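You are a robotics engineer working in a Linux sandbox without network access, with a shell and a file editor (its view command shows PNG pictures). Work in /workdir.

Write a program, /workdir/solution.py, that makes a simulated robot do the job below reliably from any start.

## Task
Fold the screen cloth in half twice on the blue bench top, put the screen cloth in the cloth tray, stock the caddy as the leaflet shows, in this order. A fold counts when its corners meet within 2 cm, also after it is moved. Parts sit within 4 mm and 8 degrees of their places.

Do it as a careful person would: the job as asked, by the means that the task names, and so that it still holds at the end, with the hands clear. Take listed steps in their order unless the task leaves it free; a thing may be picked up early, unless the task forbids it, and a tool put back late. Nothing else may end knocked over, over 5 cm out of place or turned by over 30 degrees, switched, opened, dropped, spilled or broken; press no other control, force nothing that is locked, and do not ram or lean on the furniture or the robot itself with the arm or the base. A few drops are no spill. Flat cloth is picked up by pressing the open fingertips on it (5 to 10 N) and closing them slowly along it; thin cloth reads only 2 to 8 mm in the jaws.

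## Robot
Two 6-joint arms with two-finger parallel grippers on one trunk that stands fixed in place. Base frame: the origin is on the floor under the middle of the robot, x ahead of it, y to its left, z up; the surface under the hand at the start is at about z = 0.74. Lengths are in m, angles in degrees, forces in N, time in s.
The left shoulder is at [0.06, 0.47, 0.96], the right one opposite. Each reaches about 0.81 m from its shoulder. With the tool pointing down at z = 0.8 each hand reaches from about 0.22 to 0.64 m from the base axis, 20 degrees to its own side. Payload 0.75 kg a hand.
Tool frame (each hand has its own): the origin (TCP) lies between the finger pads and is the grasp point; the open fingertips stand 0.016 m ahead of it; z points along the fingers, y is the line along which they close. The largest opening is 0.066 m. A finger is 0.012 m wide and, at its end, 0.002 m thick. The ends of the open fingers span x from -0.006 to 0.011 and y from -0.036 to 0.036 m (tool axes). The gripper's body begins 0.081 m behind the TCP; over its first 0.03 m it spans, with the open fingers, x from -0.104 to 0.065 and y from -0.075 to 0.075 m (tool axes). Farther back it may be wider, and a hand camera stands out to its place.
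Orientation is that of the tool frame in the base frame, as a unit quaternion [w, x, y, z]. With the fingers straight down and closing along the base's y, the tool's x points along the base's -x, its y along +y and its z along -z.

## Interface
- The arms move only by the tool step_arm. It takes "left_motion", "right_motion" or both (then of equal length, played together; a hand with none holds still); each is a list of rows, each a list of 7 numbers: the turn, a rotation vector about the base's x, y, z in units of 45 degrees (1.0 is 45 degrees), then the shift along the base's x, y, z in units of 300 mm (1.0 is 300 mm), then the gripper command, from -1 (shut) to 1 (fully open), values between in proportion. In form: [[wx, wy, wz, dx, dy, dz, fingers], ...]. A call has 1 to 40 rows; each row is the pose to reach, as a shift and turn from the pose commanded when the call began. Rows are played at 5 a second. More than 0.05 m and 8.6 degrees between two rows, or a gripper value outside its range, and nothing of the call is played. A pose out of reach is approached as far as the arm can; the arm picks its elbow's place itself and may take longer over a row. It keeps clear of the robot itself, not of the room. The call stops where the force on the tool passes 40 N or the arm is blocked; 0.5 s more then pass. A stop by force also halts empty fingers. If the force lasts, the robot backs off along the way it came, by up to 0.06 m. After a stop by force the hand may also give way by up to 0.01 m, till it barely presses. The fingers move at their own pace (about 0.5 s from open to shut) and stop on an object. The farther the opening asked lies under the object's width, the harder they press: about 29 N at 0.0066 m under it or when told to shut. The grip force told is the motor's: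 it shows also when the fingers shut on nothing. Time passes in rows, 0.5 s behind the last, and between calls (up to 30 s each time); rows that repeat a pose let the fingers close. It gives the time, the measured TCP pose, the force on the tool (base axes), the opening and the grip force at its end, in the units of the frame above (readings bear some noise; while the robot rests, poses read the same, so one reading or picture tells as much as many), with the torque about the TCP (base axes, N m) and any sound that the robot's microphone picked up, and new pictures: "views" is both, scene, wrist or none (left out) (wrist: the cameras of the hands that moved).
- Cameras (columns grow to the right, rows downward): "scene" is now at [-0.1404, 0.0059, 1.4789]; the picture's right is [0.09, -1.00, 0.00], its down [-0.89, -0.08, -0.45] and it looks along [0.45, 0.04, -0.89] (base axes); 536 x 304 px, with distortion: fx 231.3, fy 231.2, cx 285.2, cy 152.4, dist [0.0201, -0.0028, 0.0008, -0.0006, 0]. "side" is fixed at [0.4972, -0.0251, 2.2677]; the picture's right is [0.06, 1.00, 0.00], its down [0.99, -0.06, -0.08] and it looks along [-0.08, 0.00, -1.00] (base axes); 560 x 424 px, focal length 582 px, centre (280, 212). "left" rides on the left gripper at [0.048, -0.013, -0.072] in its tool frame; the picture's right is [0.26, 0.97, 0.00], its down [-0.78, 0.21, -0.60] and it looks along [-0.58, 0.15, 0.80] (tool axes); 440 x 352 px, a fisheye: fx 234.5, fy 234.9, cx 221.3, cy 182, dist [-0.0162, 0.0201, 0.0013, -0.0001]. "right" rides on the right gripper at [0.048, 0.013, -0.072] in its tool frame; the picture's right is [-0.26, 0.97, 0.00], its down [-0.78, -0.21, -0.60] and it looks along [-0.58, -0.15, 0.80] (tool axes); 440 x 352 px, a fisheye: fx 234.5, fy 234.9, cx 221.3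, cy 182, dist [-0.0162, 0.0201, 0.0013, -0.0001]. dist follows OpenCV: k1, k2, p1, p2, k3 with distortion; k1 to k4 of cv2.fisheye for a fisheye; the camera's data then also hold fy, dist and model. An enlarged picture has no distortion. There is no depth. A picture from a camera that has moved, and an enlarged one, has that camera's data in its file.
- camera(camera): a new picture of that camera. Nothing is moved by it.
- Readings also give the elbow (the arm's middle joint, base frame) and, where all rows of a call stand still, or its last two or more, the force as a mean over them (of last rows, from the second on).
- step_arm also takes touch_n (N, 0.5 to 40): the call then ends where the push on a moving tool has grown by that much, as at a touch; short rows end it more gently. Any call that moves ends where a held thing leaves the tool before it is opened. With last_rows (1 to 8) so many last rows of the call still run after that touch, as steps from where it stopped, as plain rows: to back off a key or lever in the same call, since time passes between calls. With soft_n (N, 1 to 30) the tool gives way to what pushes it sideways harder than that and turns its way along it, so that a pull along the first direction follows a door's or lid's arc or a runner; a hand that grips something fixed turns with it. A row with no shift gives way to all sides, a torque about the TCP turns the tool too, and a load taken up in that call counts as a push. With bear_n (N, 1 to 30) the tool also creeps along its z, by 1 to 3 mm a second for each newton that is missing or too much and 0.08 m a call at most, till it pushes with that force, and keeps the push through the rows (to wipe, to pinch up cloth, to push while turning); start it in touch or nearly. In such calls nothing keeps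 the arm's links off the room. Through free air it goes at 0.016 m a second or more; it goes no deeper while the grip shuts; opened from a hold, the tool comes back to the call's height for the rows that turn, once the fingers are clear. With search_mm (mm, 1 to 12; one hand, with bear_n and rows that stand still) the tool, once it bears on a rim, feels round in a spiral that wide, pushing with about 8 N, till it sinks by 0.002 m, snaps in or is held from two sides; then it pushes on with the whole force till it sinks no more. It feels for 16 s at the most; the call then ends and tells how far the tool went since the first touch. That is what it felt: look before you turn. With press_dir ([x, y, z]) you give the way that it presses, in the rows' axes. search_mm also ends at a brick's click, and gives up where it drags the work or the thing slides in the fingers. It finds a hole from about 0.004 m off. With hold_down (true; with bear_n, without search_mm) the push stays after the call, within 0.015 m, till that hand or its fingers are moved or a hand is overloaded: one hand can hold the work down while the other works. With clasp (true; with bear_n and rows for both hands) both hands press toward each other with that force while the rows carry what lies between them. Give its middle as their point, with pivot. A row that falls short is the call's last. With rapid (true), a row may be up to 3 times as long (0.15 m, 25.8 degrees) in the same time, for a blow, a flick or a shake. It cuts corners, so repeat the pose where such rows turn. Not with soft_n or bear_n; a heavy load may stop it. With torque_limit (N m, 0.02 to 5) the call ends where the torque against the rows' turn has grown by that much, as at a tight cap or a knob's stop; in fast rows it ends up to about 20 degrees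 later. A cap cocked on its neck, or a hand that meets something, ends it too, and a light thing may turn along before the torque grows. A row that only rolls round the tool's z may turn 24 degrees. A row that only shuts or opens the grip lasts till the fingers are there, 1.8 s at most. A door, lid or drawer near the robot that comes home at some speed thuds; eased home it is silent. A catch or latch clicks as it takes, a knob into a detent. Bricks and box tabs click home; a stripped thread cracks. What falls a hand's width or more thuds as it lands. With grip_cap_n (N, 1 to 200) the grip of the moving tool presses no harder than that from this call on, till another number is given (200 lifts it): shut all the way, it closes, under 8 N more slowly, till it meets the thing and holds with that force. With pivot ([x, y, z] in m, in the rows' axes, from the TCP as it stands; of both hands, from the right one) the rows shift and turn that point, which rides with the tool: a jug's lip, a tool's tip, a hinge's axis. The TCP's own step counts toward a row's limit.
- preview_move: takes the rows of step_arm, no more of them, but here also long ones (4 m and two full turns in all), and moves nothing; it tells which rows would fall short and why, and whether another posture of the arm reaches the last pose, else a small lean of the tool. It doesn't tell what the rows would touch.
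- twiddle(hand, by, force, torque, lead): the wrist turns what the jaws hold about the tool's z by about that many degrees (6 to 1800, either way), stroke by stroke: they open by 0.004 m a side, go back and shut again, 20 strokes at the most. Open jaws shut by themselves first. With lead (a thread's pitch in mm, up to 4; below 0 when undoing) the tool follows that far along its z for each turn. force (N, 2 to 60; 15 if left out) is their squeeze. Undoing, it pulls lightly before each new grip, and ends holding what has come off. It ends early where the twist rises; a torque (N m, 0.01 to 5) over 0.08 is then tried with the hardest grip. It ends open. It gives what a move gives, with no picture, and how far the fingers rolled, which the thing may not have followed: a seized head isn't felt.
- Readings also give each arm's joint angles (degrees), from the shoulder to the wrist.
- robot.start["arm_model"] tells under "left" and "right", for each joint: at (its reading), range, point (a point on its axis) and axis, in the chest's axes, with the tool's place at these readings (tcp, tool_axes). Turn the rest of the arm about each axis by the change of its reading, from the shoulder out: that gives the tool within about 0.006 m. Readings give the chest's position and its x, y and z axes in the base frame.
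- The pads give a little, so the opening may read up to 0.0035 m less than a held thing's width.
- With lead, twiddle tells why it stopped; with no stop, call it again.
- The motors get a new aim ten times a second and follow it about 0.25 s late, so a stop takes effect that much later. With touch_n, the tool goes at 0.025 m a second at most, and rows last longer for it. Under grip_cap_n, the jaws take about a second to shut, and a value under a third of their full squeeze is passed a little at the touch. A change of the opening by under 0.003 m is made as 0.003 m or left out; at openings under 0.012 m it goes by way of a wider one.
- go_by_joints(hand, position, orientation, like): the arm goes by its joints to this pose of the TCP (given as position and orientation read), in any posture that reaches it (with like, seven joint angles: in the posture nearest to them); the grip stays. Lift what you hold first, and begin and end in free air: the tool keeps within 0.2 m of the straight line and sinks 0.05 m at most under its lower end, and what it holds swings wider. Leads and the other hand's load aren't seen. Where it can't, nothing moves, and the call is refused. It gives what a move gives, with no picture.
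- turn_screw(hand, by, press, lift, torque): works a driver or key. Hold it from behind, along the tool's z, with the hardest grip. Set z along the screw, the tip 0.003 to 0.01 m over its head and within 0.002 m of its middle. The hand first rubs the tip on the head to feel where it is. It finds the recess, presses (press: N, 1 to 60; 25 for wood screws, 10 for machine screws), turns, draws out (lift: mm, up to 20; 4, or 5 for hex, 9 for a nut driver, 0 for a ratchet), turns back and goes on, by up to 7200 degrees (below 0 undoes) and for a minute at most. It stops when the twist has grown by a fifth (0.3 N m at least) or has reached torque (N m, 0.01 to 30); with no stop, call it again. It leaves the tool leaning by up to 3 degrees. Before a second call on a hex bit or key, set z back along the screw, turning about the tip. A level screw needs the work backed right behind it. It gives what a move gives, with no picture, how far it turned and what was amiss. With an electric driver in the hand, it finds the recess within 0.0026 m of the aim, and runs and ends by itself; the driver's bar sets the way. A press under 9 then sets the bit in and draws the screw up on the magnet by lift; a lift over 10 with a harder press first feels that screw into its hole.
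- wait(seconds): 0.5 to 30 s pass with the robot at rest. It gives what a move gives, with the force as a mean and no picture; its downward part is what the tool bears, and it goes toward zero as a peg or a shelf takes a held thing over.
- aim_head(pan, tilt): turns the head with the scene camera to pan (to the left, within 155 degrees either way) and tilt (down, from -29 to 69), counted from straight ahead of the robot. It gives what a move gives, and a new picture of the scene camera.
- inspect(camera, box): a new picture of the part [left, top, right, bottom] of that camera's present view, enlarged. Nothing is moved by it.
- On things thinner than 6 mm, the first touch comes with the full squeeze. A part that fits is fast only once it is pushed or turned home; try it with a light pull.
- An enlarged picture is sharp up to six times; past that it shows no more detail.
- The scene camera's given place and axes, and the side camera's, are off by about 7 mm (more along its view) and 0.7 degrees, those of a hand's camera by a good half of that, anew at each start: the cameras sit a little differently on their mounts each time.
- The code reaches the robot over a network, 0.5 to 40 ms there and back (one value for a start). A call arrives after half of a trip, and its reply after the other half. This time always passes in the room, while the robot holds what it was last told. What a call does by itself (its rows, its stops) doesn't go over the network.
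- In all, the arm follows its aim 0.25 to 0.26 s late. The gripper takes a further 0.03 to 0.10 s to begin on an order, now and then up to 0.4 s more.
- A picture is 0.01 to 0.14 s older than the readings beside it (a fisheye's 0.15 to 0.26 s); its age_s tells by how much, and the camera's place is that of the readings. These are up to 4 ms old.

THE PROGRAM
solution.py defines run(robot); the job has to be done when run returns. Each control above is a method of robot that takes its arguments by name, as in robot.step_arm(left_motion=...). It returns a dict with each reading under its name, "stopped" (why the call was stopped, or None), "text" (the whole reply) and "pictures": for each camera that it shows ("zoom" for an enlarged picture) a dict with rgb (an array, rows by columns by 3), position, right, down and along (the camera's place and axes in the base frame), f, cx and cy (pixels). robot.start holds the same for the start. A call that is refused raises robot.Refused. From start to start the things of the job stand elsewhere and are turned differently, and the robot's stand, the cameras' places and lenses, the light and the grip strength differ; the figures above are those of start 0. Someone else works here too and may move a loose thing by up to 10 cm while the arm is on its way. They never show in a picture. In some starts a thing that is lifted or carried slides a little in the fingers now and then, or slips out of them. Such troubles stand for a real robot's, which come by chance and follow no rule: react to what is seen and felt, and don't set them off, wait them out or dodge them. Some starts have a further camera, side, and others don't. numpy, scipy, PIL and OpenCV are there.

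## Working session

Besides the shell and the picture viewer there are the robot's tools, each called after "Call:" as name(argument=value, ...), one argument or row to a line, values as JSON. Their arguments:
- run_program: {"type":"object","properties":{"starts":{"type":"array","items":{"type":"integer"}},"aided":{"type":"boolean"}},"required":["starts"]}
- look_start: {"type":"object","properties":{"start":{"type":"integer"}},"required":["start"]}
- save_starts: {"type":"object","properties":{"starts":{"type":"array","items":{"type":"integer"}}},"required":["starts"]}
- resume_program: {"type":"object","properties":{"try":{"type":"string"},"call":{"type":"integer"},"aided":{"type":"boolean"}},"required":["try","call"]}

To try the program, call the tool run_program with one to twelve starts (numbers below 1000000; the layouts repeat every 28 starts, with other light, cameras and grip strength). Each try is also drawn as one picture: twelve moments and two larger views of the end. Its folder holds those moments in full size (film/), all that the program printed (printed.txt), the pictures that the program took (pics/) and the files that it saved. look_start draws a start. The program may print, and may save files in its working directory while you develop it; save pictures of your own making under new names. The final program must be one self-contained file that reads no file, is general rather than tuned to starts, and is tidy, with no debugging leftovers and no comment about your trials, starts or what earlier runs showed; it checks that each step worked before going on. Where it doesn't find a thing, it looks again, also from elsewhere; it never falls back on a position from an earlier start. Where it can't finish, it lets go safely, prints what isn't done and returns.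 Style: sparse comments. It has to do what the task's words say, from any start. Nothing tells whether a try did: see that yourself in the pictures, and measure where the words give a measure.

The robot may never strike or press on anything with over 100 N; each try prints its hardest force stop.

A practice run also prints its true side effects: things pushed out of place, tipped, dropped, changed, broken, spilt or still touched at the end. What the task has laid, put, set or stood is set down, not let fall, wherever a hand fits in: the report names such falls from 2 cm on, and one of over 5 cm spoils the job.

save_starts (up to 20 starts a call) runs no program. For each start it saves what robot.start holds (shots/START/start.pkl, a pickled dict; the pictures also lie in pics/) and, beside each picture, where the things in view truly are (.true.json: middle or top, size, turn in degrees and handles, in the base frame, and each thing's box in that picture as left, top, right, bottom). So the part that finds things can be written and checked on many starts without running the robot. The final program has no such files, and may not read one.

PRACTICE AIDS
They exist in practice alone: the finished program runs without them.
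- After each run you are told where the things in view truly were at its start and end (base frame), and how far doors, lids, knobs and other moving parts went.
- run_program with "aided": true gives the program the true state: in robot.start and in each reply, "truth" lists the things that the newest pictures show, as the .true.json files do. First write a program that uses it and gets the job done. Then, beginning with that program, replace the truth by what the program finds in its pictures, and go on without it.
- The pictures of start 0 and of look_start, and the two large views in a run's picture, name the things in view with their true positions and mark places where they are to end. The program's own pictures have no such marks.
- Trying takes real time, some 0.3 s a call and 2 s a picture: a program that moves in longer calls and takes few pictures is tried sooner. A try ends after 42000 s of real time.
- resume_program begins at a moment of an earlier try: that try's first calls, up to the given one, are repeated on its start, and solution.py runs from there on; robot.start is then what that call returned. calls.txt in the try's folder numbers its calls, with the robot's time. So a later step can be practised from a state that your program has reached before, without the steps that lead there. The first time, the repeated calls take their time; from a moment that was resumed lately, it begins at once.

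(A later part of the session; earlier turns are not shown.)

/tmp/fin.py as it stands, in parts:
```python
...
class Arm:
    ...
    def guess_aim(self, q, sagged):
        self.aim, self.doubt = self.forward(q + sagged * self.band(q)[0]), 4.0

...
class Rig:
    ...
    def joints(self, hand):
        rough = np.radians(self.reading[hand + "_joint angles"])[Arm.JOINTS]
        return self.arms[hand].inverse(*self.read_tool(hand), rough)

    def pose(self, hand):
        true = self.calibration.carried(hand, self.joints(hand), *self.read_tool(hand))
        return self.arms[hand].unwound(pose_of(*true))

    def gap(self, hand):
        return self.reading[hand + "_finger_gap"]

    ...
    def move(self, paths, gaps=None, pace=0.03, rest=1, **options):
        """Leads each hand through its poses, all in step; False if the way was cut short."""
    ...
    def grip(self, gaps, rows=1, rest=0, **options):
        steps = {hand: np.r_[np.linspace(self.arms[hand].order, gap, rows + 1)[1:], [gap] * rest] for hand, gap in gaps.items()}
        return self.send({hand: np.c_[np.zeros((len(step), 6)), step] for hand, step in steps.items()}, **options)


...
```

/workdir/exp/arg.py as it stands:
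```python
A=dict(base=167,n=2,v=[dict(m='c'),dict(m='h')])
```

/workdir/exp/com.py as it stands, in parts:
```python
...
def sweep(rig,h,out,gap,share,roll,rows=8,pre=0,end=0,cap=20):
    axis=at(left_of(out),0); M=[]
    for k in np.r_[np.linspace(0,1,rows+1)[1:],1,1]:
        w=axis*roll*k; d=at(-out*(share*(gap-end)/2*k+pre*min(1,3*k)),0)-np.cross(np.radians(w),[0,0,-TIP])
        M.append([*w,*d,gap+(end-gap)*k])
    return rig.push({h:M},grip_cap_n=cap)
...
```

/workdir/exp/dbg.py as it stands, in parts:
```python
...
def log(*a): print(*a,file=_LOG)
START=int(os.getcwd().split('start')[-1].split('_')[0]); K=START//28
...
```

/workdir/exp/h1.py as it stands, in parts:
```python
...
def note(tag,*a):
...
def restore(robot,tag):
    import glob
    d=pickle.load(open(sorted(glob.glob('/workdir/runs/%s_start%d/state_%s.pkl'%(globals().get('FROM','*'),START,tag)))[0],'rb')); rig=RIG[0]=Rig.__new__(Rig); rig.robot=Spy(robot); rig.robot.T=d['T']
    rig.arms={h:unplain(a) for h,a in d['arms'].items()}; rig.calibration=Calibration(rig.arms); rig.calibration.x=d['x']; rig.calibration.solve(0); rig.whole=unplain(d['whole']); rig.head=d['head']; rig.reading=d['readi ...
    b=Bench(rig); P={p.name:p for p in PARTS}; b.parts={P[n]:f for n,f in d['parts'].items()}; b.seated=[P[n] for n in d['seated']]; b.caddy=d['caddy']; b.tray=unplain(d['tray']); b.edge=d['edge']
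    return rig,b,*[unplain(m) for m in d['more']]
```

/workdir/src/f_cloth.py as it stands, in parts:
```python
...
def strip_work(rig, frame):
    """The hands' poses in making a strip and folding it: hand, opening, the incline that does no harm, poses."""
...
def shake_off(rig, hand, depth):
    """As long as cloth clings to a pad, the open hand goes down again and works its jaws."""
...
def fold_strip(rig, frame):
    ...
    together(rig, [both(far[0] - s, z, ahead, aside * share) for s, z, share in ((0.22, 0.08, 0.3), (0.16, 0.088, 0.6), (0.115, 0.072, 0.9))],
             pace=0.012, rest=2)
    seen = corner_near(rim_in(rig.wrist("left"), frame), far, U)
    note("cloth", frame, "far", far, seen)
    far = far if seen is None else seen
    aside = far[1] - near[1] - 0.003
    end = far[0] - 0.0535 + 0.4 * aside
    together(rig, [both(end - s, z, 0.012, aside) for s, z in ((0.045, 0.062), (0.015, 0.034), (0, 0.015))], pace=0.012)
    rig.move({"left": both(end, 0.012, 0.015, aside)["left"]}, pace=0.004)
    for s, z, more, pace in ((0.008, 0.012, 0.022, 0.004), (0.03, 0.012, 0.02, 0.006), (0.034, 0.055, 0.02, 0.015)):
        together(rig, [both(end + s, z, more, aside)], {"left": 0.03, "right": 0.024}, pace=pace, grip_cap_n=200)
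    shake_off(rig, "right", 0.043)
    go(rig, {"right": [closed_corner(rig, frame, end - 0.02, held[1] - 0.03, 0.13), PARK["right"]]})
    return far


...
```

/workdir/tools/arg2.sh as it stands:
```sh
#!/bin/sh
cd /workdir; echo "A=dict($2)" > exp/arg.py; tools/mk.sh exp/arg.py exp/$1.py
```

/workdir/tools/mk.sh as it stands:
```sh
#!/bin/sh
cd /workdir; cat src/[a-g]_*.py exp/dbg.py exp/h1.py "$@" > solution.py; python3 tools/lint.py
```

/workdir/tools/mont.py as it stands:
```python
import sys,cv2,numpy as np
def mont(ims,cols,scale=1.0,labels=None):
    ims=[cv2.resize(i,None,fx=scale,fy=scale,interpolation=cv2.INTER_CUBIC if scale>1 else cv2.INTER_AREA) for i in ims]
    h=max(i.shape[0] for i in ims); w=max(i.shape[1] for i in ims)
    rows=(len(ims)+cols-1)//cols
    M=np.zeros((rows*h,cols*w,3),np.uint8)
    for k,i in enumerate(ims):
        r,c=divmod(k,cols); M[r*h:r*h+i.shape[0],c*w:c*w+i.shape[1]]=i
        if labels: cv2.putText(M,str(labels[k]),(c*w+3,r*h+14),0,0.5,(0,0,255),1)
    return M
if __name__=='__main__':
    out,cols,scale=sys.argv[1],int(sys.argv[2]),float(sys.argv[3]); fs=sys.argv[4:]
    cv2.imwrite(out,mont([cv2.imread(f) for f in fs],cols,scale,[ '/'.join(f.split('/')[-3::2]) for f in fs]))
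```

```bash
cd /workdir
cat > exp/e58.py <<'E'
FROM='113' if START<348 else '150'
RUN=int(os.getcwd().split('/')[-1].split('_')[0])
if 'v' in A: A=dict(A,**A['v'][((RUN-A['base'])//A.get('n',3))%len(A['v'])])
def fresh(rig,robot):
    rig.reading.update({k:v for k,v in robot.start.items() if k!='pictures'})
    for h,a in rig.arms.items(): a.guess_aim(rig.joints(h),1); a.order=min(rig.gap(h),0.0) if rig.gap(h)<0.01 else rig.gap(h)
def run(robot):
    rig,bench,frame,corner=restore(robot,'strip'); fresh(rig,robot); L,R=rig.pose('left'),rig.pose('right'); log(A.get('m'),R[3:],rig.gap('right'))
    def sh(p,s,z,t=0): return p+[*(frame.u*s+frame.v*t),z,0,0,0]
    m=A.get('m',''); g=0.036 if 'w' in m else 0.024
    if 'h' in m:
        rig.grip({'right':0.006},rest=1,grip_cap_n=200); rig.grip({'right':0.0},rest=2,grip_cap_n=3); log(rig.gap('right'))
    for k,(s,z,more,pace) in enumerate(((0.008,0,0.007,0.004),(0.03,0,0.005,0.006),(0.034,0.043,0.005,0.015))):
        rig.move({'left':sh(L,s+more,z),'right':sh(R,s,z-0.003)},{'left':0.03,'right':g},pace=pace,grip_cap_n=200)
        if 'c' in m and k==0:
            for o in (0.004,g): rig.grip({'right':o},rest=1)
        note('cloth',frame,'k%d'%k)
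    shake_off(rig,'right',0.043)
    note('cloth',frame,'f2')
E
tools/arg2.sh e58 "base=167,n=2,v=[dict(m='c'),dict(m='h')]"; ls runs | tail -1
```

```text
166_start358
```

Call:
resume_program(
  try="113_start337",
  call=75,
  aided=true,
)

```text
start 337: the program ran to its end; ended at 158 s after 24 calls; force stops 0; side effects: none; picture: runs/167_start337/film.png
truly, at the start (base frame, m): screen cloth middle [0.454, 0.068, 0.741], its own corners [[0.282, 0.191, 0.741], [0.33, -0.103, 0.741], [0.624, -0.05, 0.742], [0.576, 0.234, 0.741]], 100% lying open; blue bench top top [0.585, 0.025, 0.74], turned -90.0 degrees; cloth tray inside top [0.435, 0.36, 0.744], turned -90.0 degrees; cleaning caddy middle [0.59, -0.249, 0.754], turned -90.0 degrees; solvent bottle middle [0.393, -0.485, 0.793], turned -72.0 degrees; screen spray middle [0.276, -0.143, 0.794], turned -8.0 degrees; finger cot tube middle [0.443, -0.18, 0.775], turned 6.0 degrees; air blower middle [0.414, -0.249, 0.794], turned -133.0 degrees; swab tube middle [0.472, -0.348, 0.783], turned 159.0 degrees; lens brush middle [0.32, -0.318, 0.78], turned 58.0 degrees; inspection torch middle [0.305, -0.407, 0.782], turned 4.0 degrees; sticker tub middle [0.323, -0.252, 0.769], turned -159.0 degrees; cloth tray middle [0.435, 0.36, 0.752], turned -90.0 degrees
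truly, at the end (base frame, m): screen cloth middle [0.485, 0.086, 0.747], its own corners [[0.541, 0.167, 0.742], [0.566, 0.145, 0.753], [0.521, 0.141, 0.748], [0.537, 0.163, 0.741]], 25% lying open; blue bench top top [0.585, 0.025, 0.74], turned -90.0 degrees; cloth tray inside top [0.435, 0.36, 0.744], turned -90.0 degrees; cleaning caddy middle [0.59, -0.249, 0.754], turned -90.0 degrees; solvent bottle middle [0.393, -0.485, 0.793], turned -72.0 degrees; screen spray middle [0.276, -0.143, 0.794], turned -8.0 degrees; finger cot tube middle [0.443, -0.18, 0.775], turned 6.0 degrees; air blower middle [0.414, -0.249, 0.794], turned -133.0 degrees; swab tube middle [0.472, -0.348, 0.783], turned 159.0 degrees; lens brush middle [0.32, -0.318, 0.78], turned 58.0 degrees; inspection torch middle [0.305, -0.407, 0.782], turned 4.0 degrees; sticker tub middle [0.323, -0.252, 0.769], turned -159.0 degrees; cloth tray middle [0.435, 0.36, 0.752], turned -90.0 degrees; pack of surface wipes middle [0.855, 0.225, 0.766], turned -93.0 degrees; leaflet middle [0.777, -0.223, 0.873], turned -90.0 degrees
```

Call:
resume_program(
  try="150_start358",
  call=90,
  aided=true,
)

```text
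start 358: the program ran to its end; ended at 184 s after 24 calls; force stops 0; side effects: none; picture: runs/168_start358/film.png
truly, at the start (base frame, m): screen cloth middle [0.412, 0.011, 0.741], its own corners [[0.261, 0.159, 0.741], [0.263, -0.139, 0.741], [0.562, -0.132, 0.742], [0.558, 0.157, 0.741]], 99% lying open; blue bench top top [0.585, -0.025, 0.74], turned -90.0 degrees; cloth tray inside top [0.435, 0.31, 0.744], turned -90.0 degrees; cleaning caddy middle [0.577, -0.285, 0.754], turned -97.0 degrees; solvent bottle middle [0.511, -0.472, 0.793], turned 170.0 degrees; screen spray middle [0.366, -0.189, 0.794], turned -3.0 degrees; finger cot tube middle [0.316, -0.332, 0.775], turned 171.0 degrees; air blower middle [0.382, -0.336, 0.794], turned 148.0 degrees; swab tube middle [0.463, -0.348, 0.783], turned 85.0 degrees; lens brush middle [0.313, -0.475, 0.78], turned 7.0 degrees; inspection torch middle [0.297, -0.263, 0.782], turned -175.0 degrees; sticker tub middle [0.367, -0.267, 0.769], turned 161.0 degrees; cloth tray middle [0.435, 0.31, 0.752], turned -90.0 degrees
truly, at the end (base frame, m): screen cloth middle [0.495, 0.048, 0.744], its own corners [[0.558, 0.126, 0.743], [0.562, 0.118, 0.756], [0.562, 0.109, 0.757], [0.554, 0.118, 0.741]], 26% lying open; blue bench top top [0.585, -0.025, 0.74], turned -90.0 degrees; cloth tray inside top [0.435, 0.31, 0.744], turned -90.0 degrees; cleaning caddy middle [0.577, -0.285, 0.754], turned -97.0 degrees; solvent bottle middle [0.511, -0.472, 0.793], turned 170.0 degrees; screen spray middle [0.421, -0.423, 0.794], turned -38.0 degrees; finger cot tube middle [0.316, -0.332, 0.775], turned 171.0 degrees; air blower middle [0.382, -0.336, 0.794], turned 148.0 degrees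; swab tube middle [0.463, -0.348, 0.783], turned 85.0 degrees; lens brush middle [0.313, -0.475, 0.78], turned 7.0 degrees; inspection torch middle [0.297, -0.263, 0.782], turned -175.0 degrees; sticker tub middle [0.367, -0.267, 0.769], turned 161.0 degrees; cloth tray middle [0.435, 0.31, 0.752], turned -90.0 degrees; pack of surface wipes middle [0.855, 0.175, 0.766], turned -93.0 degrees; leaflet middle [0.811, -0.232, 0.873], turned -87.0 degrees
```

Call:
resume_program(
  try="113_start337",
  call=75,
  aided=true,
)

```text
start 337: the program ran to its end; ended at 153 s after 24 calls; force stops 0; side effects: none; picture: runs/169_start337/film.png
truly, at the start (base frame, m): screen cloth middle [0.454, 0.068, 0.741], its own corners [[0.282, 0.191, 0.741], [0.33, -0.103, 0.741], [0.624, -0.05, 0.742], [0.576, 0.234, 0.741]], 100% lying open; blue bench top top [0.585, 0.025, 0.74], turned -90.0 degrees; cloth tray inside top [0.435, 0.36, 0.744], turned -90.0 degrees; cleaning caddy middle [0.59, -0.249, 0.754], turned -90.0 degrees; solvent bottle middle [0.393, -0.485, 0.793], turned -72.0 degrees; screen spray middle [0.276, -0.143, 0.794], turned -8.0 degrees; finger cot tube middle [0.443, -0.18, 0.775], turned 6.0 degrees; air blower middle [0.414, -0.249, 0.794], turned -133.0 degrees; swab tube middle [0.472, -0.348, 0.783], turned 159.0 degrees; lens brush middle [0.32, -0.318, 0.78], turned 58.0 degrees; inspection torch middle [0.305, -0.407, 0.782], turned 4.0 degrees; sticker tub middle [0.323, -0.252, 0.769], turned -159.0 degrees; cloth tray middle [0.435, 0.36, 0.752], turned -90.0 degrees
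truly, at the end (base frame, m): screen cloth middle [0.474, 0.094, 0.744], its own corners [[0.539, 0.165, 0.743], [0.545, 0.16, 0.759], [0.539, 0.158, 0.762], [0.536, 0.162, 0.741]], 25% lying open; blue bench top top [0.585, 0.025, 0.74], turned -90.0 degrees; cloth tray inside top [0.435, 0.36, 0.744], turned -90.0 degrees; cleaning caddy middle [0.59, -0.249, 0.754], turned -90.0 degrees; solvent bottle middle [0.393, -0.485, 0.793], turned -72.0 degrees; screen spray middle [0.276, -0.143, 0.794], turned -8.0 degrees; finger cot tube middle [0.443, -0.18, 0.775], turned 6.0 degrees; air blower middle [0.414, -0.249, 0.794], turned -133.0 degrees; swab tube middle [0.472, -0.348, 0.783], turned 159.0 degrees; lens brush middle [0.32, -0.318, 0.78], turned 58.0 degrees; inspection torch middle [0.305, -0.407, 0.782], turned 4.0 degrees; sticker tub middle [0.323, -0.252, 0.769], turned -159.0 degrees; cloth tray middle [0.435, 0.36, 0.752], turned -90.0 degrees; pack of surface wipes middle [0.855, 0.225, 0.766], turned -93.0 degrees; leaflet middle [0.777, -0.223, 0.873], turned -90.0 degrees
```

Call:
resume_program(
  try="150_start358",
  call=90,
  aided=true,
)

```text
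start 358: the program ran to its end; ended at 185 s after 24 calls; force stops 0; side effects: none; picture: runs/170_start358/film.png
truly, at the start (base frame, m): screen cloth middle [0.412, 0.011, 0.741], its own corners [[0.261, 0.159, 0.741], [0.263, -0.139, 0.741], [0.562, -0.132, 0.742], [0.558, 0.157, 0.741]], 99% lying open; blue bench top top [0.585, -0.025, 0.74], turned -90.0 degrees; cloth tray inside top [0.435, 0.31, 0.744], turned -90.0 degrees; cleaning caddy middle [0.577, -0.285, 0.754], turned -97.0 degrees; solvent bottle middle [0.511, -0.472, 0.793], turned 170.0 degrees; screen spray middle [0.366, -0.189, 0.794], turned -3.0 degrees; finger cot tube middle [0.316, -0.332, 0.775], turned 171.0 degrees; air blower middle [0.382, -0.336, 0.794], turned 148.0 degrees; swab tube middle [0.463, -0.348, 0.783], turned 85.0 degrees; lens brush middle [0.313, -0.475, 0.78], turned 7.0 degrees; inspection torch middle [0.297, -0.263, 0.782], turned -175.0 degrees; sticker tub middle [0.367, -0.267, 0.769], turned 161.0 degrees; cloth tray middle [0.435, 0.31, 0.752], turned -90.0 degrees
truly, at the end (base frame, m): screen cloth middle [0.492, 0.05, 0.744], its own corners [[0.558, 0.124, 0.743], [0.559, 0.119, 0.759], [0.556, 0.118, 0.757], [0.553, 0.117, 0.741]], 26% lying open; blue bench top top [0.585, -0.025, 0.74], turned -90.0 degrees; cloth tray inside top [0.435, 0.31, 0.744], turned -90.0 degrees; cleaning caddy middle [0.577, -0.285, 0.754], turned -97.0 degrees; solvent bottle middle [0.511, -0.472, 0.793], turned 170.0 degrees; screen spray middle [0.421, -0.423, 0.794], turned -38.0 degrees; finger cot tube middle [0.316, -0.332, 0.775], turned 171.0 degrees; air blower middle [0.382, -0.336, 0.794], turned 148.0 degrees;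 swab tube middle [0.463, -0.348, 0.783], turned 85.0 degrees; lens brush middle [0.313, -0.475, 0.78], turned 7.0 degrees; inspection torch middle [0.297, -0.263, 0.782], turned -175.0 degrees; sticker tub middle [0.367, -0.267, 0.769], turned 161.0 degrees; cloth tray middle [0.435, 0.31, 0.752], turned -90.0 degrees; pack of surface wipes middle [0.855, 0.175, 0.766], turned -93.0 degrees; leaflet middle [0.811, -0.232, 0.873], turned -87.0 degrees
```

```bash
cd /workdir && for r in 167 168 169 170; do echo == $r; cut -c1-110 runs/${r}_*/log.txt; done
```

```text
== 167
c [ 4.198   3.6286 29.4886] 0.0024
C k0 #3 (2 4 1) (-27 -1 28) (-38 -6 5) max 41 top 29 c3 (118 49 0) 
C k1 #5 (4 4 2) (-4 -5 28) (-20 -16 8) max 32 top 31 c3 (122 49 0) 
C k2 #7 (4 4 2) (8 -13 23) (-24 -24 6) max 40 top 56 c3 (122 49 0) 
N cling #9 [1. 1.]
N cling #14 [1. 1.]
N cling #19 [1. 1.]
C f2 #23 (4 4 1) (28 -20 12) (-18 -21 7) max 45 top 29 c3 (122 49 0) 
== 168
c [-3.1139 -0.1936 25.8751] 0.0023
C k0 #3 (4 7 0) (-42 5 21) (-47 3 18) max 54 top 28 c3 (138 51 1) 
C k1 #5 (3 8 2) (-21 3 25) (-28 -7 26) max 42 top 27 c3 (140 56 0) 
C k2 #7 (3 8 2) (6 -1 15) (2 -8 14) max 20 top 21 c3 (140 56 0) 
N cling #9 [1. 1.]
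N cling #14 [1. 1.]
N cling #19 [1. 1.]
STOP call 21 stopped in row 1 (right hand): the held thing left the tool; the commanded pose is now the measur
C f2 #23 (3 8 2) (8 0 15) (9 -8 16) max 22 top 20 c3 (138 63 0) 
== 169
h [ 4.198   3.6286 29.4886] 0.0024
0.0029
C k0 #3 (2 3 1) (-23 2 28) (-29 1 13) max 37 top 31 c3 (117 49 0) 
C k1 #5 (3 3 2) (-2 -1 23) (-17 0 18) max 26 top 26 c3 (121 48 0) 
C k2 #7 (3 3 2) (9 -3 18) (3 -4 21) max 22 top 22 c3 (121 48 0) 
N cling #9 [1. 1.]
N cling #14 [1. 1.]
N cling #19 [1. 1.]
C f2 #23 (3 3 2) (9 -3 18) (3 -4 21) max 22 top 22 c3 (121 48 0) 
== 170
h [-3.1139 -0.1936 25.8751] 0.0023
0.0027
C k0 #3 (6 7 1) (-37 9 22) (-46 2 18) max 55 top 29 c3 (137 51 0) 
C k1 #5 (5 7 2) (-17 3 25) (-25 -10 28) max 43 top 29 c3 (138 57 0) 
C k2 #7 (5 7 2) (4 -1 19) (4 -11 19) max 25 top 21 c3 (138 57 0) 
N cling #9 [1. 1.]
N cling #14 [1. 1.]
N cling #19 [1. 1.]
C f2 #23 (5 7 2) (6 2 18) (3 1 16) max 19 top 20 c3 (137 62 0) 
```

```bash
cd /workdir && ls runs/169_*/s_*r.png runs/170_*/s_*r.png; python3 tools/mont.py v/a.png 3 0.8 runs/169_*/s_009r.png runs/170_*/s_009r.png runs/168_*/s_009r.png runs/167_*/s_009r.png runs/150_start358/s_094r.png runs/150_start358/s_099r.png
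```

```text
runs/169_start337/s_009r.png
runs/169_start337/s_014r.png
runs/169_start337/s_019r.png
runs/170_start358/s_009r.png
runs/170_start358/s_014r.png
runs/170_start358/s_019r.png
```

View /workdir/v/a.png

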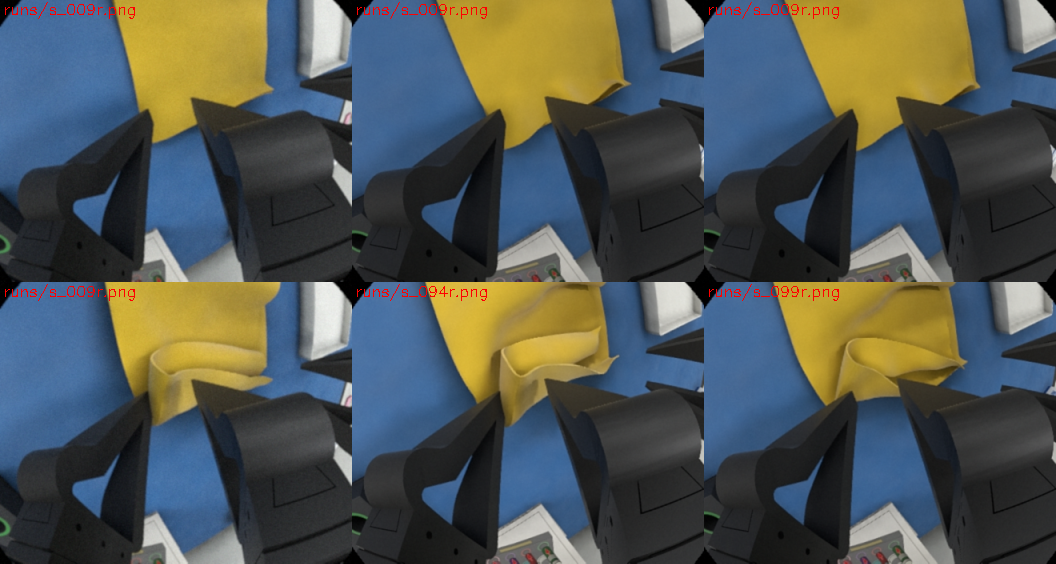

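```bash
cd /workdir && sed -i "s/    shake_off(rig,'right',0.043)/    rig.wrist('right')/" exp/e58.py && tools/arg2.sh e58 "base=171,n=2,v=[dict(m=''),dict(m='h')]"
```

```text
(no output)
```

Call:
resume_program(
  try="113_start337",
  call=75,
  aided=true,
)

```text
start 337: the program ran to its end; ended at 132 s after 8 calls; force stops 0; side effects: cs cloth is still touched; picture: runs/171_start337/film.png
truly, at the start (base frame, m): screen cloth middle [0.454, 0.068, 0.741], its own corners [[0.282, 0.191, 0.741], [0.33, -0.103, 0.741], [0.624, -0.05, 0.742], [0.576, 0.234, 0.741]], 100% lying open; blue bench top top [0.585, 0.025, 0.74], turned -90.0 degrees; cloth tray inside top [0.435, 0.36, 0.744], turned -90.0 degrees; cleaning caddy middle [0.59, -0.249, 0.754], turned -90.0 degrees; solvent bottle middle [0.393, -0.485, 0.793], turned -72.0 degrees; screen spray middle [0.276, -0.143, 0.794], turned -8.0 degrees; finger cot tube middle [0.443, -0.18, 0.775], turned 6.0 degrees; air blower middle [0.414, -0.249, 0.794], turned -133.0 degrees; swab tube middle [0.472, -0.348, 0.783], turned 159.0 degrees; lens brush middle [0.32, -0.318, 0.78], turned 58.0 degrees; inspection torch middle [0.305, -0.407, 0.782], turned 4.0 degrees; sticker tub middle [0.323, -0.252, 0.769], turned -159.0 degrees; cloth tray middle [0.435, 0.36, 0.752], turned -90.0 degrees
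truly, at the end (base frame, m): screen cloth middle [0.484, 0.087, 0.752], its own corners [[0.541, 0.167, 0.743], [0.542, 0.154, 0.764], [0.517, 0.137, 0.747], [0.537, 0.164, 0.741]], 23% lying open; blue bench top top [0.585, 0.025, 0.74], turned -90.0 degrees; cloth tray inside top [0.435, 0.36, 0.744], turned -90.0 degrees; cleaning caddy middle [0.59, -0.249, 0.754], turned -90.0 degrees; solvent bottle middle [0.393, -0.485, 0.793], turned -72.0 degrees; screen spray middle [0.276, -0.143, 0.794], turned -8.0 degrees; finger cot tube middle [0.443, -0.18, 0.775], turned 6.0 degrees; air blower middle [0.414, -0.249, 0.794], turned -133.0 degrees; swab tube middle [0.472, -0.348, 0.783], turned 159.0 degrees; lens brush middle [0.32, -0.318, 0.78], turned 58.0 degrees; inspection torch middle [0.305, -0.407, 0.782], turned 4.0 degrees; sticker tub middle [0.323, -0.252, 0.769], turned -159.0 degrees; cloth tray middle [0.435, 0.36, 0.752], turned -90.0 degrees; pack of surface wipes middle [0.855, 0.225, 0.766], turned -93.0 degrees; leaflet middle [0.777, -0.223, 0.873], turned -90.0 degrees
```

Call:
resume_program(
  try="150_start358",
  call=90,
  aided=true,
)

```text
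start 358: the program ran to its end; ended at 162 s after 8 calls; force stops 0; side effects: none; picture: runs/172_start358/film.png
truly, at the start (base frame, m): screen cloth middle [0.412, 0.011, 0.741], its own corners [[0.261, 0.159, 0.741], [0.263, -0.139, 0.741], [0.562, -0.132, 0.742], [0.558, 0.157, 0.741]], 99% lying open; blue bench top top [0.585, -0.025, 0.74], turned -90.0 degrees; cloth tray inside top [0.435, 0.31, 0.744], turned -90.0 degrees; cleaning caddy middle [0.577, -0.285, 0.754], turned -97.0 degrees; solvent bottle middle [0.511, -0.472, 0.793], turned 170.0 degrees; screen spray middle [0.366, -0.189, 0.794], turned -3.0 degrees; finger cot tube middle [0.316, -0.332, 0.775], turned 171.0 degrees; air blower middle [0.382, -0.336, 0.794], turned 148.0 degrees; swab tube middle [0.463, -0.348, 0.783], turned 85.0 degrees; lens brush middle [0.313, -0.475, 0.78], turned 7.0 degrees; inspection torch middle [0.297, -0.263, 0.782], turned -175.0 degrees; sticker tub middle [0.367, -0.267, 0.769], turned 161.0 degrees; cloth tray middle [0.435, 0.31, 0.752], turned -90.0 degrees
truly, at the end (base frame, m): screen cloth middle [0.49, 0.047, 0.744], its own corners [[0.562, 0.118, 0.743], [0.561, 0.113, 0.757], [0.557, 0.104, 0.754], [0.557, 0.11, 0.741]], 26% lying open; blue bench top top [0.585, -0.025, 0.74], turned -90.0 degrees; cloth tray inside top [0.435, 0.31, 0.744], turned -90.0 degrees; cleaning caddy middle [0.577, -0.285, 0.754], turned -97.0 degrees; solvent bottle middle [0.511, -0.472, 0.793], turned 170.0 degrees; screen spray middle [0.421, -0.423, 0.794], turned -38.0 degrees; finger cot tube middle [0.316, -0.332, 0.775], turned 171.0 degrees; air blower middle [0.382, -0.336, 0.794], turned 148.0 degrees; swab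 tube middle [0.463, -0.348, 0.783], turned 85.0 degrees; lens brush middle [0.313, -0.475, 0.78], turned 7.0 degrees; inspection torch middle [0.297, -0.263, 0.782], turned -175.0 degrees; sticker tub middle [0.367, -0.267, 0.769], turned 161.0 degrees; cloth tray middle [0.435, 0.31, 0.752], turned -90.0 degrees; pack of surface wipes middle [0.855, 0.175, 0.766], turned -93.0 degrees; leaflet middle [0.811, -0.232, 0.873], turned -87.0 degrees
```

```bash
cd /workdir && for r in 171 172; do echo == $r; cut -c1-110 runs/${r}_*/log.txt; done
```

```text
== 171
 [ 4.198   3.6286 29.4886] 0.0024
C k0 #1 (3 3 2) (-26 -0 27) (-41 -7 5) max 45 top 28 c3 (117 49 0) 
C k1 #3 (4 3 2) (-5 -6 28) (-21 -16 10) max 32 top 31 c3 (122 50 0) 
C k2 #5 (4 3 2) (4 -10 23) (-22 -25 6) max 39 top 59 c3 (122 50 0) 
C f2 #7 (4 3 2) (4 -10 23) (-22 -25 6) max 39 top 59 c3 (122 50 0) 
== 172
 [-3.1139 -0.1936 25.8751] 0.0023
C k0 #1 (4 7 0) (-45 8 21) (-49 3 18) max 56 top 27 c3 (138 51 1) 
C k1 #3 (4 8 1) (-25 3 28) (-29 -8 26) max 44 top 29 c3 (141 56 0) 
C k2 #5 (4 8 2) (4 3 16) (0 -6 13) max 18 top 22 c3 (141 56 0) 
C f2 #7 (4 8 2) (4 3 16) (0 -6 13) max 18 top 22 c3 (141 56 0) 
```

```bash
cd /workdir && python3 - <<'E'
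p='src/f_cloth.py'; s=open(p).read()
s=s.replace("""["left"]}, pace=0.004)
    for s, z, more, pace in""","""["left"]}, pace=0.004)
    for gap, force in ((0.006, 200), (0.0, 3)):
        rig.grip({"right": gap}, rest=2, grip_cap_n=force)
    for s, z, more, pace in""")
open(p,'w').write(s)
E
cat exp/e51.py; tools/mk.sh exp/e51.py
```

```text
_dc=do_cloth
def do_cloth(rig,bench,undone):
    try: _dc(rig,bench,undone)
    except Failed as e: note("FAILED",e)
    undone[:]=['x']; raise Failed('end')
```

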